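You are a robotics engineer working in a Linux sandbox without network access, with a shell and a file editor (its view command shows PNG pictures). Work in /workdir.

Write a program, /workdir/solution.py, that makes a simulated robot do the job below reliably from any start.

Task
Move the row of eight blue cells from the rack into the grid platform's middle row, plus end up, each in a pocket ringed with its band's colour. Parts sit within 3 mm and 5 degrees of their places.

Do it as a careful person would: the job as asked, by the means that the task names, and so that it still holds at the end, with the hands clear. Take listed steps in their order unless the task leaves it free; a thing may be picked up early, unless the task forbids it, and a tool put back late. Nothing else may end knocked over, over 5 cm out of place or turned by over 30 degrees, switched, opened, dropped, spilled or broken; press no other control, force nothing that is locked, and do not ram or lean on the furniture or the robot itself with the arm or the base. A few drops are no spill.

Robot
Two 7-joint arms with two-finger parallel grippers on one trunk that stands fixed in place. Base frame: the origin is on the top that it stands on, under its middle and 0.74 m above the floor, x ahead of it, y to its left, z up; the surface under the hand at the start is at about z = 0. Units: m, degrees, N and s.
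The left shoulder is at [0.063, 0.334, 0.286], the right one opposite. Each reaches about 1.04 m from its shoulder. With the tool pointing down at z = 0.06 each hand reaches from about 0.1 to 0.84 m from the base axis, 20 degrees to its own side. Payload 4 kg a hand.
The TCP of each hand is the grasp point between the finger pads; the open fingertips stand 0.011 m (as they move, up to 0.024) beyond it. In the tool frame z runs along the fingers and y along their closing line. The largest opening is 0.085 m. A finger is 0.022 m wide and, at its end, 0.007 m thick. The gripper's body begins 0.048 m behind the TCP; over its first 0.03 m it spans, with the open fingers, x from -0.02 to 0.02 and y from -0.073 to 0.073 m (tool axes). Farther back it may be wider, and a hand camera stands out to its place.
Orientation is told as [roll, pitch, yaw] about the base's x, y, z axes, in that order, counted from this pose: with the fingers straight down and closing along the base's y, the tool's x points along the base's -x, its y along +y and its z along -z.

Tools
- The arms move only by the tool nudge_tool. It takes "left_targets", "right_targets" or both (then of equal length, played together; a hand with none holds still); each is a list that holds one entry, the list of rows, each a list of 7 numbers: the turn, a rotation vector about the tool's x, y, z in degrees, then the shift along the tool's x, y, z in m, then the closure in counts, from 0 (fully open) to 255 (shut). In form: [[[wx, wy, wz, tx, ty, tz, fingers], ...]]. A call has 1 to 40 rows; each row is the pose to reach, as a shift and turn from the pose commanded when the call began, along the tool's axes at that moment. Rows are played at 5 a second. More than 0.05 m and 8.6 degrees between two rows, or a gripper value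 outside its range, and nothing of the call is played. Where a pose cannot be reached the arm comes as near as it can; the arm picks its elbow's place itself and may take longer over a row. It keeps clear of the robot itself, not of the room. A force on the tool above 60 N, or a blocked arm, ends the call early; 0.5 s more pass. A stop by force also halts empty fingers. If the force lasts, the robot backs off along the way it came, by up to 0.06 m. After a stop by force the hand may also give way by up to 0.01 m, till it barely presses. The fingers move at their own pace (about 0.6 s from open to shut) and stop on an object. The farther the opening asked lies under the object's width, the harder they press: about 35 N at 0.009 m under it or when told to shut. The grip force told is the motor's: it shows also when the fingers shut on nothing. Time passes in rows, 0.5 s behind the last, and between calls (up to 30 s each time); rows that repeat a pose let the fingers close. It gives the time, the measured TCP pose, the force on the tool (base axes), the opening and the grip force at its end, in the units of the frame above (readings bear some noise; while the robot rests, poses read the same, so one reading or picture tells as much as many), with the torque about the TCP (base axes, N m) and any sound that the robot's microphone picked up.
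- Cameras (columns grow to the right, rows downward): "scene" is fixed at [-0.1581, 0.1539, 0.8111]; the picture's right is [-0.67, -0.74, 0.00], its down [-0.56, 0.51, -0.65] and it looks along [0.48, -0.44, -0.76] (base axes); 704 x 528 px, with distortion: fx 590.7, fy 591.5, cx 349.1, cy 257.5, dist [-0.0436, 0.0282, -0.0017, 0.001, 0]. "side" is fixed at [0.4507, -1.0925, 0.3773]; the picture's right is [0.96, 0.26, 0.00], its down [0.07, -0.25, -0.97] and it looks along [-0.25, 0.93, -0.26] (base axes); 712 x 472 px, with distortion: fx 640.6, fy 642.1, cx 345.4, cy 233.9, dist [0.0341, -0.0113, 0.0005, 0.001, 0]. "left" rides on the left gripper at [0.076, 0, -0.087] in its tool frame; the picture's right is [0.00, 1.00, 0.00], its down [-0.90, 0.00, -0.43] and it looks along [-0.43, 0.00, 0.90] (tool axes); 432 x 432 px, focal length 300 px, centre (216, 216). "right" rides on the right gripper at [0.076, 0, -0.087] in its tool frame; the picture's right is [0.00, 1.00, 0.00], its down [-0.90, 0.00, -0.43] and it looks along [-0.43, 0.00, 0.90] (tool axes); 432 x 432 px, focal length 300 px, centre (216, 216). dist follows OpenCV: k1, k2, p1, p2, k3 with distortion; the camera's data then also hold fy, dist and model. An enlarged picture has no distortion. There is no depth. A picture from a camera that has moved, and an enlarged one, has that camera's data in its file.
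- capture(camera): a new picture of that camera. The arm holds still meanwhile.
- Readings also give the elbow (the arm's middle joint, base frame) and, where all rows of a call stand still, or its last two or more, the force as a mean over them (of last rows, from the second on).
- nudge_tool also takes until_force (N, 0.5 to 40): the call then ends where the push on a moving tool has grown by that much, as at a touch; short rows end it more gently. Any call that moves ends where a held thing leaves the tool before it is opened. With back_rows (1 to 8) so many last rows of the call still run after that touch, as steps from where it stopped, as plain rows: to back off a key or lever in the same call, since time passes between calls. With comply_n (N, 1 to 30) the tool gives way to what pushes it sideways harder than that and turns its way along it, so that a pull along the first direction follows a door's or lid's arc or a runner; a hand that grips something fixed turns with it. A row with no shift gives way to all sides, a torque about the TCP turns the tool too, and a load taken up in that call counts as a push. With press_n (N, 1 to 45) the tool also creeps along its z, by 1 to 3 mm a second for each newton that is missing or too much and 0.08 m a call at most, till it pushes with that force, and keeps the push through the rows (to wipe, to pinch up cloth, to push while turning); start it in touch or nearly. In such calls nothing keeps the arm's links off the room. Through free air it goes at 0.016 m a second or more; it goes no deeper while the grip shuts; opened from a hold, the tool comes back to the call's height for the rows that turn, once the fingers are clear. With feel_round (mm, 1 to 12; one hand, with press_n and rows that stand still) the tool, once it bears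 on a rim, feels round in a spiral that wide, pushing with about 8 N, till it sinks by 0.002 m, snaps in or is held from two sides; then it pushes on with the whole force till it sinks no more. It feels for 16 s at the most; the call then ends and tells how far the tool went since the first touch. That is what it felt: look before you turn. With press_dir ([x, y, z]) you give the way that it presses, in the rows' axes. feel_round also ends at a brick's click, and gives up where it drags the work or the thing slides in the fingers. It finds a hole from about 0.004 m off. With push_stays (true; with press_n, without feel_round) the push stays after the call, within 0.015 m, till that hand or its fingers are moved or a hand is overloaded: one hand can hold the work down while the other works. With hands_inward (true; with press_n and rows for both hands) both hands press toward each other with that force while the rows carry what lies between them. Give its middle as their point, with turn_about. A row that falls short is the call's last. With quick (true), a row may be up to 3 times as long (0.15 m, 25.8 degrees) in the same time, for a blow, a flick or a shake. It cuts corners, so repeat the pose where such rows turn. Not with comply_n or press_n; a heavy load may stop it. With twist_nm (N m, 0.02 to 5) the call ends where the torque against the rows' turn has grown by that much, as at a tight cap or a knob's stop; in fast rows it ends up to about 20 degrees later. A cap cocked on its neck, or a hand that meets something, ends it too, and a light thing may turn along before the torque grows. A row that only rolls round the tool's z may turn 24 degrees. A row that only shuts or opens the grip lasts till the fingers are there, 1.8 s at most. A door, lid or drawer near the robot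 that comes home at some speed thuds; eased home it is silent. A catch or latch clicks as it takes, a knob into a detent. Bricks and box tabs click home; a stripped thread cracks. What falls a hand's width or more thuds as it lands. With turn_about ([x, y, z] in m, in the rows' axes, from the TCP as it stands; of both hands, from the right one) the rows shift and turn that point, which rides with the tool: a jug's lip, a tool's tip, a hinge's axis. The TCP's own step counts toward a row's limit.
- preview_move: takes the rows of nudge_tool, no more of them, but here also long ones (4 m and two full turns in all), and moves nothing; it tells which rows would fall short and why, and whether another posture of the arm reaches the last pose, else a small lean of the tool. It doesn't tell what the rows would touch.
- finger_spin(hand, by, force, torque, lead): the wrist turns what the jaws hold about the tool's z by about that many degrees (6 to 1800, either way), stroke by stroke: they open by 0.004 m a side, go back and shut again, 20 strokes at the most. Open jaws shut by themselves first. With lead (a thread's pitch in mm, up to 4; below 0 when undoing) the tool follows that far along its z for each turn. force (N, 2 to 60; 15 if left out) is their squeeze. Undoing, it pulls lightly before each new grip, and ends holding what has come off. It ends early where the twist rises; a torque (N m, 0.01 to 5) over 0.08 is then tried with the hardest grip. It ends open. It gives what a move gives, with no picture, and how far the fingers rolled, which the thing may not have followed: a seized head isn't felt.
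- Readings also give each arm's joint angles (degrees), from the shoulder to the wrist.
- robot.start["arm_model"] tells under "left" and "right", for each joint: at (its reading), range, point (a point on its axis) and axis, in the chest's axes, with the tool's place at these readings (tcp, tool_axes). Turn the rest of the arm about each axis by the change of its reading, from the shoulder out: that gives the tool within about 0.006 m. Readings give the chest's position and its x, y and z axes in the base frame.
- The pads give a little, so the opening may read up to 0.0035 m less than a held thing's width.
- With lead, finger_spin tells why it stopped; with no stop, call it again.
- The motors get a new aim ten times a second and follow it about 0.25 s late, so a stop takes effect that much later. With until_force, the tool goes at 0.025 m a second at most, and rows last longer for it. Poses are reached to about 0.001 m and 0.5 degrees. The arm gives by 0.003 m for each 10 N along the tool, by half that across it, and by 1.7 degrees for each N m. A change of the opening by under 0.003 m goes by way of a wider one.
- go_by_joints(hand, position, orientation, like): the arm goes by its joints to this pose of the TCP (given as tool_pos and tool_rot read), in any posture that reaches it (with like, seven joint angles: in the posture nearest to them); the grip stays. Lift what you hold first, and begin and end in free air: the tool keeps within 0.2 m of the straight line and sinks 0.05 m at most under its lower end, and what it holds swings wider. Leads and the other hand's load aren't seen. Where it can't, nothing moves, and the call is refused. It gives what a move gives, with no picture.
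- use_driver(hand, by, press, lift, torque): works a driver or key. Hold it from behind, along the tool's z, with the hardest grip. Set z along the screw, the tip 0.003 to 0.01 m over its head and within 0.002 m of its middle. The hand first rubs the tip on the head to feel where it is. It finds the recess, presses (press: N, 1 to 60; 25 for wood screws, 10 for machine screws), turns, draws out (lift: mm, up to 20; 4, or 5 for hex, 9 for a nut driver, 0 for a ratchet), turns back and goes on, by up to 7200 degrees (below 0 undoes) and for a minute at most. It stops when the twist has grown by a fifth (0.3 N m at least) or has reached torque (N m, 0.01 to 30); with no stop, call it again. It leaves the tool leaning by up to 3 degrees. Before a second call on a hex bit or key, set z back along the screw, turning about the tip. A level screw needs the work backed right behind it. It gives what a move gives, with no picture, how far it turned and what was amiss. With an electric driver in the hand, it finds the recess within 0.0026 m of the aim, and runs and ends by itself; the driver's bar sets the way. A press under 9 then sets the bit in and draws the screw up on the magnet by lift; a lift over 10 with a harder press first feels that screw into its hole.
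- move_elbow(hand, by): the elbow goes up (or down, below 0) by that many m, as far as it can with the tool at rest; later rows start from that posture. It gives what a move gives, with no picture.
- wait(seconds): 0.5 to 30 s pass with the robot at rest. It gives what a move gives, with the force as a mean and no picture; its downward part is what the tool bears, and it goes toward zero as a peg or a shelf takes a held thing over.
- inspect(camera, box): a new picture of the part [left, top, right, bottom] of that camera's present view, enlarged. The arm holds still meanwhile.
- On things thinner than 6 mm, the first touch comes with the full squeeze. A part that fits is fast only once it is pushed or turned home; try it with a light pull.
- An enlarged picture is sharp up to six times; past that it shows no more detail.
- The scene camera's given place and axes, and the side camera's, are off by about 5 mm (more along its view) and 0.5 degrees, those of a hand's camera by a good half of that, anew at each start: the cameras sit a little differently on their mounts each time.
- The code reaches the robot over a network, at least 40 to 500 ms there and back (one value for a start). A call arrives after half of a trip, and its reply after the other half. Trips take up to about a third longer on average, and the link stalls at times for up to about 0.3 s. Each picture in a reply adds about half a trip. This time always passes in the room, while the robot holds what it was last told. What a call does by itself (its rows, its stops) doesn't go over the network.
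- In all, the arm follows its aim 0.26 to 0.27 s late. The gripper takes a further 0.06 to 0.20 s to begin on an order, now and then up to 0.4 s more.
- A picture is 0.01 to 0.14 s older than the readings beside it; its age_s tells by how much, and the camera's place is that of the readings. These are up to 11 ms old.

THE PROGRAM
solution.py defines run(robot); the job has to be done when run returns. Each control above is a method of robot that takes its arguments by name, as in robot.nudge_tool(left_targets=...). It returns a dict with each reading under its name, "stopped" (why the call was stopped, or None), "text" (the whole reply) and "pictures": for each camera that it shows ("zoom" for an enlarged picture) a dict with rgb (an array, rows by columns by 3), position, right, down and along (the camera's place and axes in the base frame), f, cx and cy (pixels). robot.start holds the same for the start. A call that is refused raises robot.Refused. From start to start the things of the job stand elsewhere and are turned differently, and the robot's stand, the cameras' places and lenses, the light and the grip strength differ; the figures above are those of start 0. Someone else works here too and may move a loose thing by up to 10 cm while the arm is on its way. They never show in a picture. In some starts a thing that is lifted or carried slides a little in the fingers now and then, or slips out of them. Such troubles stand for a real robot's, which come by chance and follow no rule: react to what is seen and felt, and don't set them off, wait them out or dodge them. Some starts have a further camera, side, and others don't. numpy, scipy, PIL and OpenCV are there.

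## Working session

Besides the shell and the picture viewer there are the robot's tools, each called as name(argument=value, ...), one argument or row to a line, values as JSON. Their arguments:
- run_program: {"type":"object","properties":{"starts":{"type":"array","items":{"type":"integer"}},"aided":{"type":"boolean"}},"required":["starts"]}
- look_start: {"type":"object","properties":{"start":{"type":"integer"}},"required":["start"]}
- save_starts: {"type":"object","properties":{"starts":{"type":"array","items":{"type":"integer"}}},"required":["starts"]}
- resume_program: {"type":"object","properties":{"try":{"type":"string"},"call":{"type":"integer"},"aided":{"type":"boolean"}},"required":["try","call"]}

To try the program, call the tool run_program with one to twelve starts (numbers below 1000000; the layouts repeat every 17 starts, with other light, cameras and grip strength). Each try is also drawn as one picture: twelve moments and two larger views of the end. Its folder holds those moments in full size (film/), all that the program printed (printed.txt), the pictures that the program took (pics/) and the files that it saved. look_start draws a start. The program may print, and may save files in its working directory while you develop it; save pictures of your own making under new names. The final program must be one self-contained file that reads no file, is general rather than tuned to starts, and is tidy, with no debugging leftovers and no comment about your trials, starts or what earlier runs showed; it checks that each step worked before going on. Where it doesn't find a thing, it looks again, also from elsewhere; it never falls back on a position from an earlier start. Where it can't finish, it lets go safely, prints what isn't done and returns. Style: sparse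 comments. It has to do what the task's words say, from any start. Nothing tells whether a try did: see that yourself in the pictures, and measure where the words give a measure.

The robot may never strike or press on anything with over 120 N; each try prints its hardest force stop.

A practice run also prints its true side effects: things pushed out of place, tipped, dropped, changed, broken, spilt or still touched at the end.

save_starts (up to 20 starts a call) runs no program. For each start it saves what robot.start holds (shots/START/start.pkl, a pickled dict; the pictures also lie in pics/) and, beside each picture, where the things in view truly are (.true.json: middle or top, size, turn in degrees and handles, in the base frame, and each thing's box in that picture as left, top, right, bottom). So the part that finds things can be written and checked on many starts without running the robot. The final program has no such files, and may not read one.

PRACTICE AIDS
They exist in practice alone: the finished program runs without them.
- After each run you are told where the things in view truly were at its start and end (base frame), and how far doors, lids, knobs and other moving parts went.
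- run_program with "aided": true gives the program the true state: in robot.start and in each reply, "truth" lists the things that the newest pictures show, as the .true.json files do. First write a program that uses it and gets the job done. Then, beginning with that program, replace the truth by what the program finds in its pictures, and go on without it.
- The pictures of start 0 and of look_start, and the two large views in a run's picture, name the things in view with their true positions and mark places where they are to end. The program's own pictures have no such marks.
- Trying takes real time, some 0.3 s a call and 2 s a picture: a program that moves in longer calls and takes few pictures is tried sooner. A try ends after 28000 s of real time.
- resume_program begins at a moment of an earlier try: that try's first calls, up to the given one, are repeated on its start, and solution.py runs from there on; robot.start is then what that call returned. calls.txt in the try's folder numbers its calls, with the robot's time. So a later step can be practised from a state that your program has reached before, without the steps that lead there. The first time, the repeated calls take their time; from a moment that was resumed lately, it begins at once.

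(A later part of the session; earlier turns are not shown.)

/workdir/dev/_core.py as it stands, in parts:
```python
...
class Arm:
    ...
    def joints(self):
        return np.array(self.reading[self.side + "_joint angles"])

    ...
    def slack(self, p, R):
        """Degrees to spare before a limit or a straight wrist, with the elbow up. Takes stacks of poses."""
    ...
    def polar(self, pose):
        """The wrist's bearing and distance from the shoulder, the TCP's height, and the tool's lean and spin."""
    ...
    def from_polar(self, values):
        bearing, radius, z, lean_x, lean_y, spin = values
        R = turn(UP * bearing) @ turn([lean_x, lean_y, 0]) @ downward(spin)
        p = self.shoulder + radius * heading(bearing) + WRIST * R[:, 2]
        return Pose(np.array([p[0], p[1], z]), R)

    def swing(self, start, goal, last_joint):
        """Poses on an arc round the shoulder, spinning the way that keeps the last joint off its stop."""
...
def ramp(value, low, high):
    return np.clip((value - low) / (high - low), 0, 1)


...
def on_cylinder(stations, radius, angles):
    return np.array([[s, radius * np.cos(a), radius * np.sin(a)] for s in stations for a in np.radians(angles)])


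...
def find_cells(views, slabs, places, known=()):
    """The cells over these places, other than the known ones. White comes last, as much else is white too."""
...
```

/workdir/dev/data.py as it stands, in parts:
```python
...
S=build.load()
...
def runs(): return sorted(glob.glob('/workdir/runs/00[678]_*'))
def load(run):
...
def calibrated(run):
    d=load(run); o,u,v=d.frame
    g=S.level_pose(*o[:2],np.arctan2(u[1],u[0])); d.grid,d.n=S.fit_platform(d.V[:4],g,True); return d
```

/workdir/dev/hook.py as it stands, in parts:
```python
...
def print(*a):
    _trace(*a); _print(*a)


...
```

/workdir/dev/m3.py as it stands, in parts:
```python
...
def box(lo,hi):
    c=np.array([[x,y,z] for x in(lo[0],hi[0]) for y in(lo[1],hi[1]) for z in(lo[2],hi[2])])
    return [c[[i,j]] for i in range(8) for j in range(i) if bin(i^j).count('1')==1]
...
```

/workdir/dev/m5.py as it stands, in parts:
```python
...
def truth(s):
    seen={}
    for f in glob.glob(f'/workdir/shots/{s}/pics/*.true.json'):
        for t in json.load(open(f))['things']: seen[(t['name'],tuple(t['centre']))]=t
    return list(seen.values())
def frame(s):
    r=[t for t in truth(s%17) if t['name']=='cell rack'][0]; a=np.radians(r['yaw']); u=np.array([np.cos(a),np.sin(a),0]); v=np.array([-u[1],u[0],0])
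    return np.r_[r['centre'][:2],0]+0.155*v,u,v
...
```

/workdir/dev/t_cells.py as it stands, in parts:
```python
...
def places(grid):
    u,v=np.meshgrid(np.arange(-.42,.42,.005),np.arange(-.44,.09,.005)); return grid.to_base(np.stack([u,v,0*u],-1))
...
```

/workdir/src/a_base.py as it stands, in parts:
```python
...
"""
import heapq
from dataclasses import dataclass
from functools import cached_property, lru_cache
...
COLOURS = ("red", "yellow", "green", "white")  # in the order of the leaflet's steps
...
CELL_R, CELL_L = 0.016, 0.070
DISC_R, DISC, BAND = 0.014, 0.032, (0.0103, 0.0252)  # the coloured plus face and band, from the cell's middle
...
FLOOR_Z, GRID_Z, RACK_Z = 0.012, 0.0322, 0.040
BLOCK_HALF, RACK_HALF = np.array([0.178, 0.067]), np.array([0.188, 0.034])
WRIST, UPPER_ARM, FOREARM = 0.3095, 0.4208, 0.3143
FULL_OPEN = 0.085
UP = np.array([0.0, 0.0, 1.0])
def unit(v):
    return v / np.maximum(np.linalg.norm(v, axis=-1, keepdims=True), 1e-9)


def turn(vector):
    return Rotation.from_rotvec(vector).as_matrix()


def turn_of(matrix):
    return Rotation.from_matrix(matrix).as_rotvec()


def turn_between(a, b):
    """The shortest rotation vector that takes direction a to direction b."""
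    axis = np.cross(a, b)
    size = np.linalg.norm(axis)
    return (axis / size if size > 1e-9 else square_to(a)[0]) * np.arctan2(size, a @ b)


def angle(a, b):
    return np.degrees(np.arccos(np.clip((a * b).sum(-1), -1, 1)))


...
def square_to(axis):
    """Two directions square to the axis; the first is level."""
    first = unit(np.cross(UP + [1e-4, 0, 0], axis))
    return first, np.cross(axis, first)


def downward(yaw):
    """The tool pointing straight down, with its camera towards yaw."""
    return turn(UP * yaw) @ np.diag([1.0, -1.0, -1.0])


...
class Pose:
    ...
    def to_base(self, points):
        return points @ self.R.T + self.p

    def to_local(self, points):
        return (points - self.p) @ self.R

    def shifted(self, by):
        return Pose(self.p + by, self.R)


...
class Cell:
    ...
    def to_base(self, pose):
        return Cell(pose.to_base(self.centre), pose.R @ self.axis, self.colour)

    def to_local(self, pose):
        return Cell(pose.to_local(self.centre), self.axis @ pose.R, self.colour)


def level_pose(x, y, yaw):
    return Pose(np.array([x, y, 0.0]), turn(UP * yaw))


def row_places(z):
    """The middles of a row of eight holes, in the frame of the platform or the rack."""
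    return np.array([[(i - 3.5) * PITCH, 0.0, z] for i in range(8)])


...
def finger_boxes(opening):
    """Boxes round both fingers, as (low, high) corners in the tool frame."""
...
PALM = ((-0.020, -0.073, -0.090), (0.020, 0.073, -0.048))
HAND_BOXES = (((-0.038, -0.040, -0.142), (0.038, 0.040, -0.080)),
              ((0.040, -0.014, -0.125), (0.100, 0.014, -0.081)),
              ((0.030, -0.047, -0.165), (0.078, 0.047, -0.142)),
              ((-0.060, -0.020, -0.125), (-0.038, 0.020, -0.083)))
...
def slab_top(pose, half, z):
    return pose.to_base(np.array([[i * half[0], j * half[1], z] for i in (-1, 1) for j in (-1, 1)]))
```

```bash
cd /workdir; cat > src/e_plan.py <<'E'


# ---------------------------------------------------------------- planning

SAFE_Z = 0.102  # over any standing cell
RELEASE = 0.044
BEST_TIPS = (-13, 52)  # degrees of a cell in the fingers at which the hand's camera measures it well


def outside(gaps):
    return np.linalg.norm(np.maximum(gaps, 0), axis=-1) + np.minimum(gaps.max(-1), 0)


def box_distance(points, low, high):
    return outside(np.maximum(low - points, points - high))


def rod_distance(points, start, axis, length, radius):
    offset = points - start
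    along = offset @ axis
    across = np.sqrt(np.maximum((offset ** 2).sum(-1) - along ** 2, 0))
    return outside(np.stack([across - radius, np.abs(along - length / 2) - length / 2], -1))


def shell(box, step):
    lines = [np.linspace(lo, hi, int(np.ceil((hi - lo) / step)) + 1) for lo, hi in zip(*box)]
    points = np.stack(np.meshgrid(*lines), -1).reshape(-1, 3)
    return points[(np.isclose(points, box[0]) | np.isclose(points, box[1])).any(1)]


@lru_cache(None)
def hand_points(opening, coarse=1):
    """Points on the hand and wrist, in the tool frame."""
    wrist = on_cylinder(np.arange(-WRIST - 0.05, -0.14, 0.03), 0.048, range(0, 360, 30))[:, ::-1]
    return np.vstack([*(shell(box, 0.0075 * coarse) for box in finger_boxes(opening)), shell(PALM, 0.013 * coarse),
                      *(shell(box, 0.02 * coarse) for box in HAND_BOXES), wrist])


def cell_points(cell):
    rims = on_cylinder(np.linspace(-CELL_L / 2, CELL_L / 2, 5), CELL_R, range(0, 360, 30))
    return cell.centre + rims @ np.array([cell.axis, *square_to(cell.axis)])


def tightness(clearance):
    return np.where(clearance < 0.0025, np.inf, 3 * ramp(-clearance, -0.012, 0) ** 2)


def strain(slack):
    return np.where(slack < 4, np.inf, 2 * ramp(-slack, -22, 0) ** 2)


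def turned_by(a, b):
    return np.degrees(np.linalg.norm(turn_of(a.R @ b.R.T)))


@dataclass(eq=False)
class Grasp:
    pose: Pose
    hover: Pose
    opening: float
    width: float
    direct: bool


class Room:
    """What stands on the table. The platform's y axis points away from the rack, towards the leaflet."""

    def __init__(self, grid, rack, arms):
        self.grid, self.rack, self.cells, self.rings = grid, rack, [], []
        self.columns = [arm.shoulder * [1, 1, 0] for arm in arms]

    @property
    def slabs(self):
        return slab_top(self.grid, BLOCK_HALF, GRID_Z), slab_top(self.rack, RACK_HALF, RACK_Z)

    def seat(self, pocket, grid=None):
        return Cell((grid or self.grid).to_base(row_places(FLOOR_Z + CELL_L / 2)[pocket]), UP, self.rings[pocket])

    def pocket_of(self, cell):
        """The pocket in which the cell rightly stands, or None."""
        for pocket, colour in enumerate(self.rings):
            if (colour == cell.colour and np.linalg.norm(self.seat(pocket).centre - cell.centre) < 0.007
                    and angle(cell.axis, UP) < 9):
                return pocket
        return None

    def others(self, cell):
        return [other for other in self.cells if other is not cell]

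    def free_pockets(self, cell):
        return [pocket for pocket, colour in enumerate(self.rings) if colour == cell.colour and
                self.cell_distance(cell_points(self.seat(pocket)), self.others(cell)).min() > 0.003]

    @staticmethod
    def cell_distance(points, cells):
        nearest, flat = np.ones(points.shape[:-1]), points.reshape(-1, 3)
        for cell in cells:
            if len(flat) and box_distance(cell.centre, flat.min(0), flat.max(0)) < 0.08:
                nearest = np.minimum(nearest, rod_distance(points, cell.foot, cell.axis, CELL_L, CELL_R))
        return nearest

    def robot_distance(self, points):
        post = [rod_distance(points, np.zeros(3), UP, 0.04, 0.05), rod_distance(points, np.zeros(3), UP, 0.083, 0.046),
                box_distance(points, (-0.095, -0.028, 0.083), (0.07, 0.028, 0.103)),
                rod_distance(points, 0.1 * UP, unit(np.array([-0.28, 0, 0.96])), 0.8, 0.018)]
        return np.min(post + [rod_distance(points, foot, UP, 0.33, 0.047) for foot in self.columns], axis=0)

    def clearance(self, points, cells):
        """Each point's distance from everything, up to 0.03. Heights are well known, so the table's counts double."""
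        local = self.grid.to_local(points)
        x, y, z = np.moveaxis(local, -1, 0)
        leaflet = np.max([0.82 * (0.08 + 0.7 * z - y), z - 0.27, np.minimum(np.abs(x) - 0.37, 0.18 - y)], axis=0)
        nearest = np.min([leaflet, self.robot_distance(points) - 0.003, 2 * z, np.full_like(z, 0.03)], axis=0)
        low = z < SAFE_Z + 0.02
        nearest[low] = np.min([nearest[low], self.cell_distance(points[low], cells),
                               box_distance(local[low], (-0.192, -0.096, -1), (0.192, 0.082, FLOOR_Z)),
                               box_distance(local[low], (*-BLOCK_HALF, -1), (*BLOCK_HALF, GRID_Z)),
                               box_distance(self.rack.to_local(points[low]), (*-RACK_HALF, -1), (*RACK_HALF, RACK_Z))],
                              axis=0)
        return nearest

    def swept(self, points, start, goal, cells):
        """The least clearance of the tool's points on a straight way without turning."""
        way = np.linspace(0, 1, int(np.linalg.norm(goal.p - start.p) / 0.012) + 2)[:, None, None] ** 1.5
        return self.clearance(start.to_base(points) + way * (goal.p - start.p), cells).min()


def above(pose, points, way=UP):
    """The pose moved along the way until all the tool's points are over the standing cells."""
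    return pose.shifted(way * max(SAFE_Z - pose.to_base(points)[:, 2].min(), 0) / way[2])


def hold_of(tip, depth, crossing, colour):
    """A cell in the tool frame, tipped about the closing line; its axis crosses the tool's at that depth."""
    axis = -np.array([np.sin(np.radians(tip)), 0, np.cos(np.radians(tip))])
    return Cell(crossing * UP - axis * (DISC - depth), axis, colour)


def contact_length(held):
    line = held.centre + np.arange(-CELL_L / 2, DISC, 0.001)[:, None] * held.axis
    return 0.001 * ((np.abs(line[:, 0]) < 0.011) & (np.abs(line[:, 2] - 0.005) < 0.0186)).sum()


def poses_round(held, axis, centre, about, step=10):
    """The tool's poses, turned about a direction, that put the held cell at this centre with this axis."""
    R = turn(about * np.radians(np.arange(0, 360, step))[:, None]) @ turn(turn_between(held.axis, axis))
    return centre - R @ held.centre, R


def set_downs(room, arm, held, centre, cells, level=None):
    """The costs and poses, the best first, that put the held cell here: upright, or tilted as the tool is at level."""
    if level is None:
        p, R = poses_round(held, UP, centre, UP)
    else:
        R = turn(UP * np.radians(np.arange(0, 360, 10))[:, None]) @ level.R
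        p = centre - R @ held.centre
    cost = strain(np.minimum(arm.slack(p, R), arm.slack(p + 0.09 * UP, R)))
    usable = np.flatnonzero(np.isfinite(cost))
    opening = FULL_OPEN if abs(held.axis[1]) > 0.9 else RELEASE
    if len(usable):
        points = p[usable, None] + hand_points(opening) @ R[usable].transpose(0, 2, 1)
        cost[usable] += tightness(np.minimum(room.clearance(points, cells), room.clearance(points + 0.03 * UP, cells)).min(1))
    return [(cost[k], Pose(p[k], R[k])) for k in np.argsort(cost) if np.isfinite(cost[k])]


def spare_spots(room, arm, cells):
    """Free places on the table within easy reach, the nearest to the platform first."""
    x, y = np.meshgrid(np.arange(-0.4, 0.41, 0.02), np.arange(-0.32, -0.03, 0.02))
    spots = room.grid.to_base(np.stack([x.ravel(), y.ravel(), 0 * x.ravel()], -1))
    low = spots + 0.02 * UP
    free = np.min([np.min([np.linalg.norm(low - cell.centre, axis=1) - 0.035 for cell in cells] + [1 + 0 * x.ravel()], 0),
                   room.robot_distance(low) - 0.06, box_distance(room.grid.to_local(low), (-0.2, -0.1, -1), (0.2, 0.1, 1)),
                   box_distance(room.rack.to_local(low), (*-RACK_HALF, -1), (*RACK_HALF, 1))], axis=0)
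    radius = np.linalg.norm((spots - arm.shoulder)[:, :2], axis=1)
    cost = 20 * np.maximum(0.07 - free, 0) + 5 * np.maximum(np.abs(radius - 0.43) - 0.06, 0) + np.hypot(x, y).ravel()
    chosen = []
    for k in np.argsort(cost):
        if free[k] > 0.04 and len(chosen) < 4 and all(np.linalg.norm(spots[k] - spot) > 0.09 for spot in chosen):
            chosen.append(spots[k])
    return chosen


def set_asides(room, arm, held, tool, cells):
    """Where to put the held cell for a better grasp: upright if that can be done, else lying handily."""
    spots = spare_spots(room, arm, cells)
    for spot in spots:
        if ways := set_downs(room, arm, held, spot + CELL_L / 2 * UP, cells):
            return ways
    axis = tool.R @ held.axis
    level = Pose(tool.p, turn(turn_between(axis, unit(axis * [1, 1, 0] + [1e-4, 0, 0]))) @ tool.R)
    ways, next_hold = [], hold_of(45, 0.018, 0.017, held.colour)
    for spot in spots[:2]:
        for cost, pose in set_downs(room, arm, held, spot + CELL_R * UP, cells, level):
            lying = held.to_base(pose)
            R = turn(turn_between(-UP, unit(-UP - lying.axis))) @ downward(np.arctan2(-lying.axis[1], -lying.axis[0]))
            again = Pose(lying.centre - R @ next_hold.centre, R)
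            cost += strain(arm.slack(again.p, R)) + tightness(room.clearance(again.to_base(hand_points(RELEASE)), cells).min())
            ways.append((cost + 3, pose))
    return sorted((way for way in ways if np.isfinite(way[0])), key=lambda way: way[0])


def holds(cell):
    """Ways to have the cell in the fingers, each with its width and cost."""
    for tip in (0, 10, 20, 30, 37, 45, 52, 60, 70, 80, 90, 120, 135, -12, -30, -45, -60, -75, -90, -120, -135):
        for depth, crossing in ((0.017, 0.005), (0.010, 0.009), (0.018, 0.013), (0.018, 0.017), (0.032, 0.012)):
            held = hold_of(tip, depth, crossing, cell.colour)
            if contact_length(held) > 0.017:
                yield held, 2 * CELL_R, abs(tip) / 70 + 60 * max(0.036 - contact_length(held), 0)
    if abs(cell.axis[2]) < 0.3:
        for sign in (-1, 1):
            yield Cell(np.array([0, 0, 0.003]), np.array([0.0, sign, 0]), cell.colour), CELL_L, 3


def grasps(room, arm, cell, pockets):
    """Yields the grasps for the cell, the best first. Those that aren't direct need it set aside and taken anew."""
    others, queue = room.others(cell), []
    for held, width, cost in holds(cell):
        p, R = poses_round(held, cell.axis, cell.centre, cell.axis, 7.5)
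        level = turn(cell.axis * np.arcsin(np.clip(R[:, 2, 1], -1, 1))[:, None] * 0) @ R
        lean = angle(R[..., 2], -UP)
        costs = cost + lean / 150 + strain(np.minimum(arm.slack(p, R), arm.slack(p + 0.07 * UP, R)))
        tip = np.degrees(np.arctan2(-held.axis[0], -held.axis[2]))
        direct = bool(pockets) and width < CELL_L and BEST_TIPS[0] < tip < BEST_TIPS[1]
        queue += [(costs[k] + 4 * (not direct), len(queue) + k / 100, 0, Grasp(Pose(p[k], R[k]), None, 0, width, direct), held)
                  for k in np.flatnonzero(np.isfinite(costs) & (lean < 66))]

    @lru_cache(None)
    def placing(held):
        return [way for pocket in pockets for way in set_downs(room, arm, held, room.seat(pocket).centre, others)]

    heapq.heapify(queue)
    while queue:
        cost, order, stage, grasp, held = heapq.heappop(queue)
        pose, shut = grasp.pose, hand_points(grasp.width, 2)
        if stage == 0:
            cost += 0.3 * tightness(room.clearance(pose.to_base(shut), others).min())
        elif stage == 1 and grasp.direct:
            spin = arm.polar(pose)[5]
            ways = [price + abs(arm.polar(place)[5] - spin) / 6 for price, place in placing(held)[:24]]
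            grasp.direct, cost = bool(ways), cost + min(ways + [4])
        elif stage == 2:
            trials = []
            for opening in (FULL_OPEN,) if grasp.width == CELL_L else (0.056, 0.047, 0.041):
                for extra, way in ((0, UP), (0.1, -pose.R[:, 2])):
                    hover = above(pose, hand_points(opening), way)
                    price = tightness(room.swept(hand_points(opening), pose, hover, room.cells))
                    trials.append((price + extra + strain(arm.slack(hover.p, hover.R)) / 2, opening, hover))
                if min(trial[0] for trial in trials) < 0.3:
                    break
            price, grasp.opening, grasp.hover = min(trials, key=lambda trial: trial[0])
            cost += price + tightness(room.swept(shut, pose, above(pose, cell_points(held)), others)) / 2
        elif stage == 3 and not grasp.direct:
            cost += min([price for price, _ in set_asides(room, arm, held, pose, others)[:1]] + [np.inf])
        elif stage == 4:
            grasp.cost = cost
            yield grasp
            continue
        if np.isfinite(cost):
            heapq.heappush(queue, (cost, order, stage + 1, grasp, held))


def routes(room, arm, goal, points, cells):
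    """Yields ways for the tool to the goal that keep its points over what is low and clear of what is tall."""
    start, middle = above(arm.pose, points), room.grid.to_base(np.array([0, -0.08, 0]))

    def eased(pose):
        return pose.shifted(0.09 * unit((middle - pose.p) * [1, 1, 0]) + 0.02 * UP)

    reach = middle - arm.shoulder
    neutral = arm.from_polar([np.arctan2(reach[1], reach[0]), 0.42, 0.24, 0, 0, (arm.polar(start)[5] + arm.polar(goal)[5]) / 2])
    ends = min(room.clearance(pose.to_base(points), cells).min() for pose in (start, goal))
    for stops in ([], [eased(goal)], [eased(start)], [eased(start), eased(goal)], [neutral],
                  [eased(start), neutral, eased(goal)]):
        poses, last_joint = [start], arm.joints[6]
        for stop in stops + [goal]:
            poses += [above(pose, points) for pose in arm.swing(poses[-1], stop, last_joint)]
            last_joint = np.degrees(arm.polar(stop)[5]) * arm.spin_sign
        p, R = np.array([pose.p for pose in poses]), np.array([pose.R for pose in poses])
        if (room.clearance(p[:, None] + points @ R.transpose(0, 2, 1), cells).min() > min(0.01, ends - 0.001)
                and arm.slack(p, R).min() > min(2, arm.slack(start.p, start.R) - 2)):
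            yield poses
E
python3 - <<'E'
s=open('/workdir/src/a_base.py').read()
s=s.replace("from dataclasses","import heapq\nfrom dataclasses")
s=s.replace('''    axis = np.cross(a, b)
    return unit(axis) * np.arctan2(np.linalg.norm(axis), a @ b)''','''    axis = np.cross(a, b)
    size = np.linalg.norm(axis)
    return (axis / size if size > 1e-9 else square_to(a)[0]) * np.arctan2(size, a @ b)''')
open('/workdir/src/a_base.py','w').write(s)
s=open('/workdir/src/e_plan.py').read()
s=s.replace("        level = turn(cell.axis * np.arcsin(np.clip(R[:, 2, 1], -1, 1))[:, None] * 0) @ R\n","")
open('/workdir/src/e_plan.py','w').write(s)
E
cat > dev/t_plan.py <<'E'
from t_cells import *
from m5 import load as ld
LY={0:{},15:{}}
def world(s):
    d=ld(s); o,u,v=frame(s); rb=types.SimpleNamespace(start=d)
    arms=sorted([S.Arm(rb,k) for k in('left','right')],key=lambda a:(a.shoulder-o)@v)
    g=S.level_pose(*o[:2],np.arctan2(u[1],u[0])); room=S.Room(g,g.shifted(-.155*v),arms); room.rings=[S.COLOURS[i//2] for i in range(8)]
    seen={}
    for ss in range(s,120,17):
        for t in truth(ss):
            if t['name'].endswith('banded cell'): seen[tuple(np.round(t['centre'],2))]=t
    for t in seen.values():
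        c=np.array(t['centre']); a=np.radians(t['tilt'])
        if any(np.linalg.norm(c-k.centre)<.01 for k in room.cells): continue
        ax=S.UP*np.cos(a)-v*np.sin(a)
        if t['tilt']>80: ax=min(LYING,key=lambda k:np.linalg.norm(k.centre-c)).axis; ax=S.unit(ax*[1,1,0])
        room.cells.append(S.Cell(c,ax,t['name'].split('-')[0]))
    return room,arms[0]
if not os.path.exists('/tmp/lying.pkl'):
    L=[]
    for r in runs()[:2]:
        d=calibrated(r); L+=[(c.centre,c.axis) for c in S.find_cells(d.V,slabs(d),places(d.grid)) if c.axis[2]<.3]
    pickle.dump(L,open('/tmp/lying.pkl','wb'))
LYING=[S.Cell(c,a,'') for c,a in pickle.load(open('/tmp/lying.pkl','rb'))]
def show(room,arm,cell,g):
    h=cell.to_local(g.pose); pol=arm.polar(g.pose)
    return '%s%s c%.1f tip%.0f lean%.0f spin%.0f o%.0f cl%.0f sl%.0f'%(cell.colour[0],'' if g.direct else '*',g.cost,np.degrees(np.arctan2(-h.axis[0],-h.axis[2])) if g.width<.05 else 999,S.angle(g.pose.R[:,2],-S.UP),np.degrees(pol[5]),g.opening*1e3,1e3*room.swept(S.hand_points(g.opening),g.pose,g.hover,room.cells),arm.slack(g.pose.p,g.pose.R))
if __name__=='__main__':
  print([(np.round(c.centre*1e3),np.round(c.axis*100)) for c in LYING])
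  for s in [int(a) for a in sys.argv[1:]] or range(17):
    room,arm=world(s); out=[]; t=time.time()
    for col in S.COLOURS:
        for cell in [c for c in room.cells if c.colour==col]:
            pk=room.free_pockets(cell)[:1]; t1=time.time()
            g=next(S.grasps(room,arm,cell,pk),None)
            out.append((show(room,arm,cell,g) if g else col+' NONE')+(' %.0fs'%(time.time()-t1) if time.time()-t1>3 else ''))
            room.cells=room.others(cell)+[room.seat(pk[0])]
    print(s,'%.0fs'%(time.time()-t),' | '.join(out),flush=True)
E
cd dev; timeout 550 python3 t_plan.py
```

```text
[(array([ 256., -381.,   14.]), array([-56., -83.,   4.])), (array([ 30., -97.,  15.]), array([-95.,  30.,  -4.])), (array([ 33., -77.,  13.]), array([-96., -29.,   0.]))]
0 14s r c0.8 tip30 lean30 spin-0 o56 cl12 sl21 | r c0.5 tip10 lean10 spin30 o56 cl12 sl23 | y c0.4 tip10 lean10 spin-49 o56 cl12 sl18 | yellow NONE 6s | green NONE | g c0.4 tip10 lean10 spin-17 o56 cl12 sl24 | w c1.0 tip30 lean30 spin-3 o56 cl12 sl17 | w c1.0 tip30 lean30 spin-1 o56 cl12 sl16
1 31s r c0.5 tip20 lean20 spin-22 o56 cl12 sl26 | r c0.1 tip0 lean0 spin56 o56 cl12 sl31 | y c0.7 tip10 lean10 spin-55 o56 cl10 sl19 | y c0.5 tip10 lean10 spin-45 o56 cl12 sl25 6s | g c1.3 tip37 lean8 spin-52 o56 cl12 sl34 10s | g c1.3 tip37 lean6 spin-45 o56 cl12 sl28 6s | w c1.1 tip30 lean30 spin-13 o56 cl12 sl22 | w c1.4 tip30 lean30 spin-0 o56 cl12 sl15
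2 21s r c0.3 tip10 lean10 spin-11 o56 cl12 sl21 | r c0.4 tip0 lean0 spin-105 o56 cl12 sl14 | y c1.4 tip37 lean9 spin40 o56 cl12 sl28 4s | y c0.1 tip0 lean0 spin-47 o56 cl12 sl27 | g c0.8 tip30 lean30 spin-12 o56 cl12 sl21 | g c0.5 tip20 lean20 spin-23 o56 cl12 sl23 | w c1.4 tip30 lean4 spin51 o56 cl12 sl28 11s | w c0.4 tip10 lean10 spin20 o56 cl12 sl26
3 19s r c1.3 tip37 lean37 spin-3 o56 cl10 sl24 5s | r c0.9 tip20 lean20 spin-39 o56 cl12 sl16 | y c0.3 tip10 lean10 spin44 o56 cl12 sl22 | y c2.0 tip45 lean45 spin4 o56 cl10 sl20 4s | g c2.1 tip45 lean12 spin-9 o56 cl12 sl11 | g c0.5 tip10 lean10 spin-31 o56 cl12 sl19 | w c0.5 tip10 lean10 spin-12 o56 cl12 sl34 | w c0.6 tip20 lean20 spin-36 o56 cl12 sl26
4 17s r c0.5 tip20 lean20 spin-42 o56 cl12 sl21 | r c1.7 tip45 lean11 spin-28 o56 cl11 sl22 4s | y c0.4 tip0 lean0 spin-52 o56 cl10 sl17 4s | y c1.0 tip30 lean30 spin-4 o56 cl12 sl20 | g c0.4 tip10 lean10 spin41 o56 cl11 sl19 | g c1.0 tip30 lean30 spin16 o56 cl11 sl20 | w c0.3 tip0 lean0 spin-62 o56 cl12 sl17 | w c1.3 tip37 lean8 spin-9 o56 cl12 sl19
5 38s r c2.9 tip30 lean30 spin-10 o41 cl4 sl38 21s | r c0.4 tip10 lean10 spin2 o56 cl12 sl24 | y c0.6 tip20 lean20 spin-39 o56 cl12 sl21 3s | y c1.0 tip30 lean30 spin1 o56 cl12 sl20 | g c0.5 tip0 lean0 spin-4 o56 cl12 sl17 | g c1.5 tip10 lean10 spin6 o56 cl9 sl9 7s | w c0.6 tip0 lean0 spin34 o56 cl12 sl13 | w c0.9 tip30 lean30 spin-14 o56 cl12 sl23
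6 28s r c0.3 tip10 lean10 spin-14 o56 cl12 sl36 | r c1.4 tip30 lean0 spin63 o56 cl11 sl23 12s | y c0.3 tip0 lean0 spin-97 o56 cl12 sl17 | y c0.3 tip10 lean10 spin-34 o56 cl12 sl23 | g c1.4 tip45 lean20 spin20 o56 cl12 sl24 | g c0.7 tip20 lean20 spin-12 o56 cl12 sl17 | w c1.3 tip37 lean37 spin-18 o56 cl11 sl20 4s | w c1.7 tip37 lean9 spin40 o56 cl12 sl21 3s
7 33s r c0.7 tip0 lean0 spin-87 o56 cl12 sl31 12s | r c0.2 tip0 lean0 spin-36 o56 cl12 sl24 4s | y c0.1 tip0 lean0 spin70 o56 cl11 sl22 | y c1.2 tip37 lean37 spin-13 o56 cl12 sl22 | g c0.1 tip0 lean0 spin16 o56 cl12 sl41 | g c1.6 tip30 lean11 spin-29 o56 cl10 sl23 7s | w c0.7 tip20 lean20 spin21 o56 cl11 sl17 | w c1.2 tip37 lean12 spin-48 o56 cl12 sl28 5s
8 21s r c0.6 tip0 lean0 spin-72 o56 cl11 sl14 6s | r c2.3 tip45 lean17 spin30 o47 cl6 sl27 5s | y c0.5 tip20 lean20 spin-27 o56 cl12 sl22 | y c0.1 tip0 lean0 spin-38 o56 cl12 sl20 | g c1.4 tip37 lean10 spin40 o56 cl12 sl24 4s | g c0.1 tip0 lean0 spin-71 o56 cl12 sl30 | w c1.3 tip30 lean30 spin11 o56 cl11 sl13 | w c1.1 tip30 lean30 spin-39 o56 cl12 sl18
9 30s r c0.5 tip10 lean10 spin14 o56 cl11 sl18 | r c0.2 tip0 lean0 spin-29 o56 cl12 sl29 | y c0.5 tip10 lean10 spin60 o56 cl12 sl20 | y c0.2 tip0 lean0 spin-79 o56 cl12 sl27 | g c1.7 tip10 lean10 spin9 o47 cl7 sl15 16s | g c1.3 tip30 lean7 spin32 o56 cl12 sl21 | w c1.2 tip37 lean37 spin-7 o56 cl12 sl21 | w c0.2 tip0 lean0 spin24 o56 cl11 sl20
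10 41s r c0.9 tip20 lean20 spin-40 o56 cl9 sl15 | r c1.4 tip37 lean8 spin-42 o56 cl11 sl22 | y c0.4 tip0 lean0 spin88 o56 cl12 sl14 | y c1.7 tip20 lean6 spin-70 o47 cl7 sl26 22s | g c0.1 tip0 lean0 spin34 o56 cl12 sl44 | g c0.1 tip0 lean0 spin30 o56 cl12 sl26 | w c0.1 tip0 lean0 spin61 o56 cl12 sl33 | w c1.2 tip30 lean3 spin-61 o56 cl12 sl25 9s
11 20s r c0.3 tip10 lean10 spin2 o56 cl12 sl29 | r c1.2 tip0 lean0 spin29 o56 cl10 sl28 6s | y c0.7 tip20 lean20 spin-41 o56 cl11 sl26 | y c0.5 tip10 lean10 spin-10 o56 cl12 sl24 | g c0.2 tip0 lean0 spin-70 o56 cl12 sl21 | g c1.3 tip30 lean30 spin34 o56 cl12 sl18 5s | w c1.2 tip37 lean37 spin-15 o56 cl12 sl22 | w c0.4 tip10 lean10 spin44 o56 cl12 sl19
12 13s r c0.1 tip0 lean0 spin-17 o56 cl12 sl36 | r c0.1 tip0 lean0 spin46 o56 cl12 sl26 | y c0.7 tip20 lean20 spin-37 o56 cl12 sl19 | y c1.3 tip37 lean13 spin-37 o56 cl11 sl26 | g c0.4 tip10 lean10 spin15 o56 cl12 sl24 | g c0.3 tip0 lean0 spin-76 o56 cl12 sl17 | w c1.3 tip37 lean16 spin-21 o56 cl11 sl16 | w c2.2 tip30 lean30 spin1 o56 cl12 sl7 3s
13 28s r c0.9 tip30 lean30 spin-14 o56 cl10 sl25 | r c1.3 tip37 lean9 spin1 o56 cl12 sl21 | y c1.2 tip20 lean20 spin-69 o56 cl10 sl17 6s | y c0.6 tip0 lean0 spin92 o56 cl12 sl13 | g c1.0 tip10 lean10 spin11 o47 cl8 sl18 12s | g c0.7 tip20 lean20 spin21 o56 cl12 sl21 | w c0.9 tip30 lean30 spin12 o56 cl12 sl22 | w c0.1 tip0 lean0 spin-63 o56 cl12 sl17
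14 16s r c0.6 tip20 lean20 spin-31 o56 cl10 sl30 | r c0.2 tip0 lean0 spin57 o56 cl12 sl16 | y c1.3 tip30 lean1 spin-49 o56 cl12 sl23 6s | y c1.0 tip30 lean30 spin7 o56 cl12 sl20 | g c0.1 tip0 lean0 spin-98 o56 cl12 sl26 | g c1.4 tip37 lean37 spin-9 o56 cl11 sl17 | w c0.7 tip20 lean20 spin-30 o56 cl12 sl17 | w c1.0 tip30 lean30 spin-3 o56 cl12 sl17
15 30s r c0.3 tip10 lean10 spin52 o56 cl12 sl21 | r c0.2 tip0 lean0 spin50 o56 cl12 sl21 | y c0.3 tip0 lean0 spin71 o56 cl12 sl17 3s | y c0.1 tip0 lean0 spin-39 o56 cl12 sl30 | g c0.4 tip10 lean10 spin5 o56 cl12 sl24 | g c0.6 tip10 lean10 spin18 o56 cl11 sl16 4s | white NONE | w c1.6 tip37 lean4 spin54 o56 cl12 sl29 14s
16 19s r c1.9 tip45 lean45 spin-19 o47 cl7 sl22 6s | r c0.5 tip10 lean10 spin-33 o56 cl12 sl25 4s | y c0.4 tip10 lean10 spin-15 o56 cl12 sl20 | y c0.7 tip20 lean20 spin-59 o56 cl12 sl20 | g c0.3 tip10 lean10 spin35 o56 cl12 sl24 | g c0.1 tip0 lean0 spin53 o56 cl12 sl29 | w c0.2 tip0 lean0 spin70 o56 cl12 sl21 | w c1.2 tip30 lean30 spin-21 o56 cl12 sl21
```

```bash
cd /workdir && ls && ls src dev && wc -l src/*.py && cat src/a_base.py src/b_arm.py
```

```text
dev
pics
runs
shots
solution.py
src
start0
view
dev:
_core.py
build.py
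cal2.npy
data.py
geo.py
hook.py
k1.py
k2.py
k3.py
l1.py
m1.py
m2.py
m3.py
m4.py
m5.py
mont.py
montage.py
probe_base.py
survey_only.py
t_cells.py
t_col.py
t_dim.py
t_miss.py
t_ov.py
t_park.py
t_plan.py
t_plat.py
t_row.py

src:
a_base.py
b_arm.py
c_view.py
d_cells.py
e_plan.py
  139 src/a_base.py
  148 src/b_arm.py
  194 src/c_view.py
  175 src/d_cells.py
  280 src/e_plan.py
  936 total
"""Puts the eight banded cells, plus end up, into the pockets of the grid platform ringed with their colours.

The platform, rack and cells are found by fitting their shapes to the pictures. Each grasp is planned against
that model and checked from close by, and each cell is measured in the fingers against its ring before it goes in.
"""
import heapq
from dataclasses import dataclass
from functools import cached_property, lru_cache

import cv2
import numpy as np
from scipy.ndimage import gaussian_filter1d
from scipy.optimize import least_squares
from scipy.spatial.transform import Rotation

COLOURS = ("red", "yellow", "green", "white")  # in the order of the leaflet's steps
WHITE, BLUE, BRIGHT = 3, 4, 5  # layers of View.tints
CELL_R, CELL_L = 0.016, 0.070
DISC_R, DISC, BAND = 0.014, 0.032, (0.0103, 0.0252)  # the coloured plus face and band, from the cell's middle
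PITCH, RING_R = 0.044, 0.0214
FLOOR_Z, GRID_Z, RACK_Z = 0.012, 0.0322, 0.040
BLOCK_HALF, RACK_HALF = np.array([0.178, 0.067]), np.array([0.188, 0.034])
WRIST, UPPER_ARM, FOREARM = 0.3095, 0.4208, 0.3143
FULL_OPEN = 0.085
UP = np.array([0.0, 0.0, 1.0])


def unit(v):
    return v / np.maximum(np.linalg.norm(v, axis=-1, keepdims=True), 1e-9)


def turn(vector):
    return Rotation.from_rotvec(vector).as_matrix()


def turn_of(matrix):
    return Rotation.from_matrix(matrix).as_rotvec()


def turn_between(a, b):
    """The shortest rotation vector that takes direction a to direction b."""
    axis = np.cross(a, b)
    size = np.linalg.norm(axis)
    return (axis / size if size > 1e-9 else square_to(a)[0]) * np.arctan2(size, a @ b)


def angle(a, b):
    return np.degrees(np.arccos(np.clip((a * b).sum(-1), -1, 1)))


def heading(yaw):
    return np.stack([np.cos(yaw), np.sin(yaw), np.zeros_like(yaw)], -1)


def square_to(axis):
    """Two directions square to the axis; the first is level."""
    first = unit(np.cross(UP + [1e-4, 0, 0], axis))
    return first, np.cross(axis, first)


def downward(yaw):
    """The tool pointing straight down, with its camera towards yaw."""
    return turn(UP * yaw) @ np.diag([1.0, -1.0, -1.0])


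@dataclass(eq=False)
class Pose:
    p: np.ndarray
    R: np.ndarray

    def to_base(self, points):
        return points @ self.R.T + self.p

    def to_local(self, points):
        return (points - self.p) @ self.R

    def shifted(self, by):
        return Pose(self.p + by, self.R)


@dataclass(eq=False)
class Cell:
    centre: np.ndarray
    axis: np.ndarray  # towards the plus end
    colour: str

    @property
    def foot(self):
        return self.centre - self.axis * CELL_L / 2

    @property
    def half_height(self):
        return CELL_L / 2 * abs(self.axis[2]) + CELL_R * np.hypot(*self.axis[:2])

    def to_base(self, pose):
        return Cell(pose.to_base(self.centre), pose.R @ self.axis, self.colour)

    def to_local(self, pose):
        return Cell(pose.to_local(self.centre), self.axis @ pose.R, self.colour)


def level_pose(x, y, yaw):
    return Pose(np.array([x, y, 0.0]), turn(UP * yaw))


def row_places(z):
    """The middles of a row of eight holes, in the frame of the platform or the rack."""
    return np.array([[(i - 3.5) * PITCH, 0.0, z] for i in range(8)])


def fingertip(opening):
    """How far the fingertips stand beyond the TCP; they swing on a link."""
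    return np.sqrt(0.0575 ** 2 - (opening / 2 - 0.0057) ** 2) - 0.033


def finger_boxes(opening):
    """Boxes round both fingers, as (low, high) corners in the tool frame."""
    tip, pad = fingertip(opening), opening / 2
    one = [((-0.011, pad, tip - 0.012), (0.011, pad + 0.008, tip)),
           ((-0.011, pad, tip - 0.038), (0.011, pad + 0.014, tip - 0.012)),
           ((-0.014, pad, tip - 0.060), (0.014, pad + 0.033, tip - 0.038)),
           ((-0.020, pad + 0.004, -0.048), (0.020, min(pad + 0.042, 0.073), tip - 0.048))]
    return one + [((lo[0], -hi[1], lo[2]), (hi[0], -lo[1], hi[2])) for lo, hi in one]


PALM = ((-0.020, -0.073, -0.090), (0.020, 0.073, -0.048))
HAND_BOXES = (((-0.038, -0.040, -0.142), (0.038, 0.040, -0.080)),
              ((0.040, -0.014, -0.125), (0.100, 0.014, -0.081)),
              ((0.030, -0.047, -0.165), (0.078, 0.047, -0.142)),
              ((-0.060, -0.020, -0.125), (-0.038, 0.020, -0.083)))


def corners(box):
    lo, hi = box
    return np.array([[x, y, z] for x in (lo[0], hi[0]) for y in (lo[1], hi[1]) for z in (lo[2], hi[2])])


def slab_top(pose, half, z):
    return pose.to_base(np.array([[i * half[0], j * half[1], z] for i in (-1, 1) for j in (-1, 1)]))


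# ---------------------------------------------------------------- the arms

def straight(start, goal, step=0.035):
    """Poses along a line, without the first."""
    spin = turn_of(goal.R @ start.R.T)
    count = int(np.ceil(max(np.linalg.norm(goal.p - start.p) / step, np.degrees(np.linalg.norm(spin)) / 7.5, 1e-6)))
    return [Pose(start.p + (goal.p - start.p) * t, turn(spin * t) @ start.R) for t in np.arange(1, count + 1) / count]


class Arm:
    def __init__(self, robot, side):
        self.robot, self.side = robot, side
        model, chest = robot.start["arm_model"][side], np.array(robot.start["chest position"])
        self.zero, self.limits = np.radians(model["at"]), np.array(model["range"])
        self.points, self.axes = np.array(model["point"]) + chest, unit(np.array(model["axis"]))
        self.home = Pose(np.array(model["tcp"]) + chest, np.array(model["tool_axes"]).T)
        self.shoulder = np.array([*self.points[0, :2], self.points[1, 2]])
        self.spin_sign = -np.sign(self.axes[6] @ self.home.R[:, 2])
        self.reading = robot.start
        self.opening = FULL_OPEN

    @property
    def pose(self):
        rpy = Rotation.from_euler("xyz", self.reading[self.side + "_tool_rot"], degrees=True)
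        return Pose(np.array(self.reading[self.side + "_tool_pos"]), rpy.as_matrix() @ np.diag([-1.0, 1.0, -1.0]))

    @property
    def joints(self):
        return np.array(self.reading[self.side + "_joint angles"])

    @property
    def width(self):
        return self.reading[self.side + "_gripper_width"]

    def forward(self, joints):
        """The tool's pose and each joint's point and axis."""
        pose, points, axes = Pose(np.zeros(3), np.eye(3)), [], []
        steps = turn(self.axes * (np.radians(joints) - self.zero)[:, None])
        for point, axis, step in zip(self.points, self.axes, steps):
            points.append(pose.to_base(point))
            axes.append(pose.R @ axis)
            pose = Pose(pose.to_base(point - step @ point), pose.R @ step)
        return Pose(pose.to_base(self.home.p), pose.R @ self.home.R), np.array(points), np.array(axes)

    def follow(self, poses, joints):
        """The joint angles that the arm passes through, as it moves its joints the least."""
        passed = []
        for goal in poses:
            for _ in range(2):
                pose, points, axes = self.forward(joints)
                jacobian = np.vstack([np.cross(axes, pose.p - points).T, axes.T])
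                error = np.r_[goal.p - pose.p, turn_of(goal.R @ pose.R.T)]
                step = jacobian.T @ np.linalg.solve(jacobian @ jacobian.T + 1e-5 * np.eye(6), error)
                joints = joints + np.degrees(step)
            passed.append(joints)
        return np.array(passed)

    def slack(self, p, R):
        """Degrees to spare before a limit or a straight wrist, with the elbow up. Takes stacks of poses."""
        along = R[..., 2]
        reach = p - WRIST * along - self.shoulder
        length, out = np.linalg.norm(reach, axis=-1, keepdims=True), unit(reach)
        cosine = (length[..., 0] ** 2 - UPPER_ARM ** 2 - FOREARM ** 2) / (2 * UPPER_ARM * FOREARM)
        bend = np.degrees(np.arccos(np.clip(cosine, -1, 1)))
        ahead = (length ** 2 + UPPER_ARM ** 2 - FOREARM ** 2) / (2 * length)
        rise = np.sqrt(np.maximum(UPPER_ARM ** 2 - ahead ** 2, 0))
        forearm = unit(reach - ahead * out - rise * unit(UP - out * out[..., 2:]))
        wrist = angle(forearm, along)
        outer = unit(forearm - along * (forearm * along).sum(-1, keepdims=True))
        twist = angle(np.cross(outer, along), unit(np.cross(out, -UP)))
        return np.min([2 * (142 - bend), bend - 20, wrist - 12, 112 - wrist, 100 - twist,
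                       (150 - angle(outer, R[..., 0])) / 2], axis=0)

    def polar(self, pose):
        """The wrist's bearing and distance from the shoulder, the TCP's height, and the tool's lean and spin."""
        reach = pose.p - WRIST * pose.R[:, 2] - self.shoulder
        bearing = np.arctan2(reach[1], reach[0])
        local = turn(-UP * bearing) @ pose.R
        lean = turn_between(-UP, local[:, 2])
        flat = turn(-lean) @ local
        return np.array([bearing, np.hypot(*reach[:2]), pose.p[2], *lean[:2], np.arctan2(flat[1, 0], flat[0, 0])])

    def from_polar(self, values):
        bearing, radius, z, lean_x, lean_y, spin = values
        R = turn(UP * bearing) @ turn([lean_x, lean_y, 0]) @ downward(spin)
        p = self.shoulder + radius * heading(bearing) + WRIST * R[:, 2]
        return Pose(np.array([p[0], p[1], z]), R)

    def swing(self, start, goal, last_joint):
        """Poses on an arc round the shoulder, spinning the way that keeps the last joint off its stop."""
        a, b = self.polar(start), self.polar(goal)
        a[5] += 2 * np.pi * np.round((self.spin_sign * np.radians(last_joint) - a[5]) / (2 * np.pi))
        fine = [self.from_polar(a + (b - a) * t) for t in np.linspace(0, 1, 9)]
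        count = int(np.ceil(8 * max(max(np.linalg.norm(u.p - v.p) / 0.04,
                                        np.degrees(np.linalg.norm(turn_of(u.R @ v.R.T))) / 8)
                                    for u, v in zip(fine, fine[1:])) + 1e-6))
        return [self.from_polar(a + (b - a) * t) for t in np.arange(1, count + 1) / count]

    def rows(self, poses):
        here, closure = self.pose, round(255 * (1 - self.opening / FULL_OPEN))
        rows = [[*np.degrees(turn_of(here.R.T @ pose.R)).tolist(), *here.to_local(pose.p).tolist(), closure]
                for pose in poses]
        return {self.side + "_targets": [rows]}

    def play(self, poses, **options):
        """Moves through the poses. False if the move was stopped or fell short."""
        while poses:
            here = self.pose
            poses = straight(here, poses[0]) + poses[1:]
            turned = [np.linalg.norm(turn_of(here.R.T @ pose.R)) > 3.0 for pose in poses[:40]]
            count = turned.index(True) if any(turned) else len(turned)
            self.reading = self.robot.nudge_tool(**self.rows(poses[:count]), **options)
            if self.reading["stopped"] or np.linalg.norm(self.pose.p - poses[count - 1].p) > 0.008:
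                return False
            poses = poses[count:]
        return True

    def settle(self, goal, within=0.0005, tries=3):
        for _ in range(tries):
            here = self.pose
            if np.linalg.norm(here.p - goal.p) < within and np.linalg.norm(turn_of(goal.R @ here.R.T)) < 0.01:
                break
            if not self.play([goal, goal]):
                return False
        return True

    def grip(self, opening):
        self.opening = opening
        return self.play([self.pose])

    def elbow_swivel(self):
        """Degrees by which the elbow has swung out of the upright plane through shoulder and wrist."""
        points = self.forward(self.joints)[1]
        out, elbow = unit(points[5] - self.shoulder), points[3] - self.shoulder
        return angle(unit(elbow - out * (elbow @ out)), unit(UP - out * out[2]))

    def go_elbow_up(self, goal):
        bearing, *_, spin = self.polar(goal)
        like = [np.degrees(bearing) * self.axes[0, 2], 20, 0, 90, 0, 70, np.degrees(spin) * self.spin_sign]
        rpy = Rotation.from_matrix(goal.R @ np.diag([-1.0, 1.0, -1.0])).as_euler("xyz", degrees=True)
        try:
            self.reading = self.robot.go_by_joints(hand=self.side, position=goal.p.tolist(),
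                                                   orientation=rpy.tolist(), like=[float(v) for v in like])
        except self.robot.Refused:
            return False
        return not self.reading["stopped"]
```

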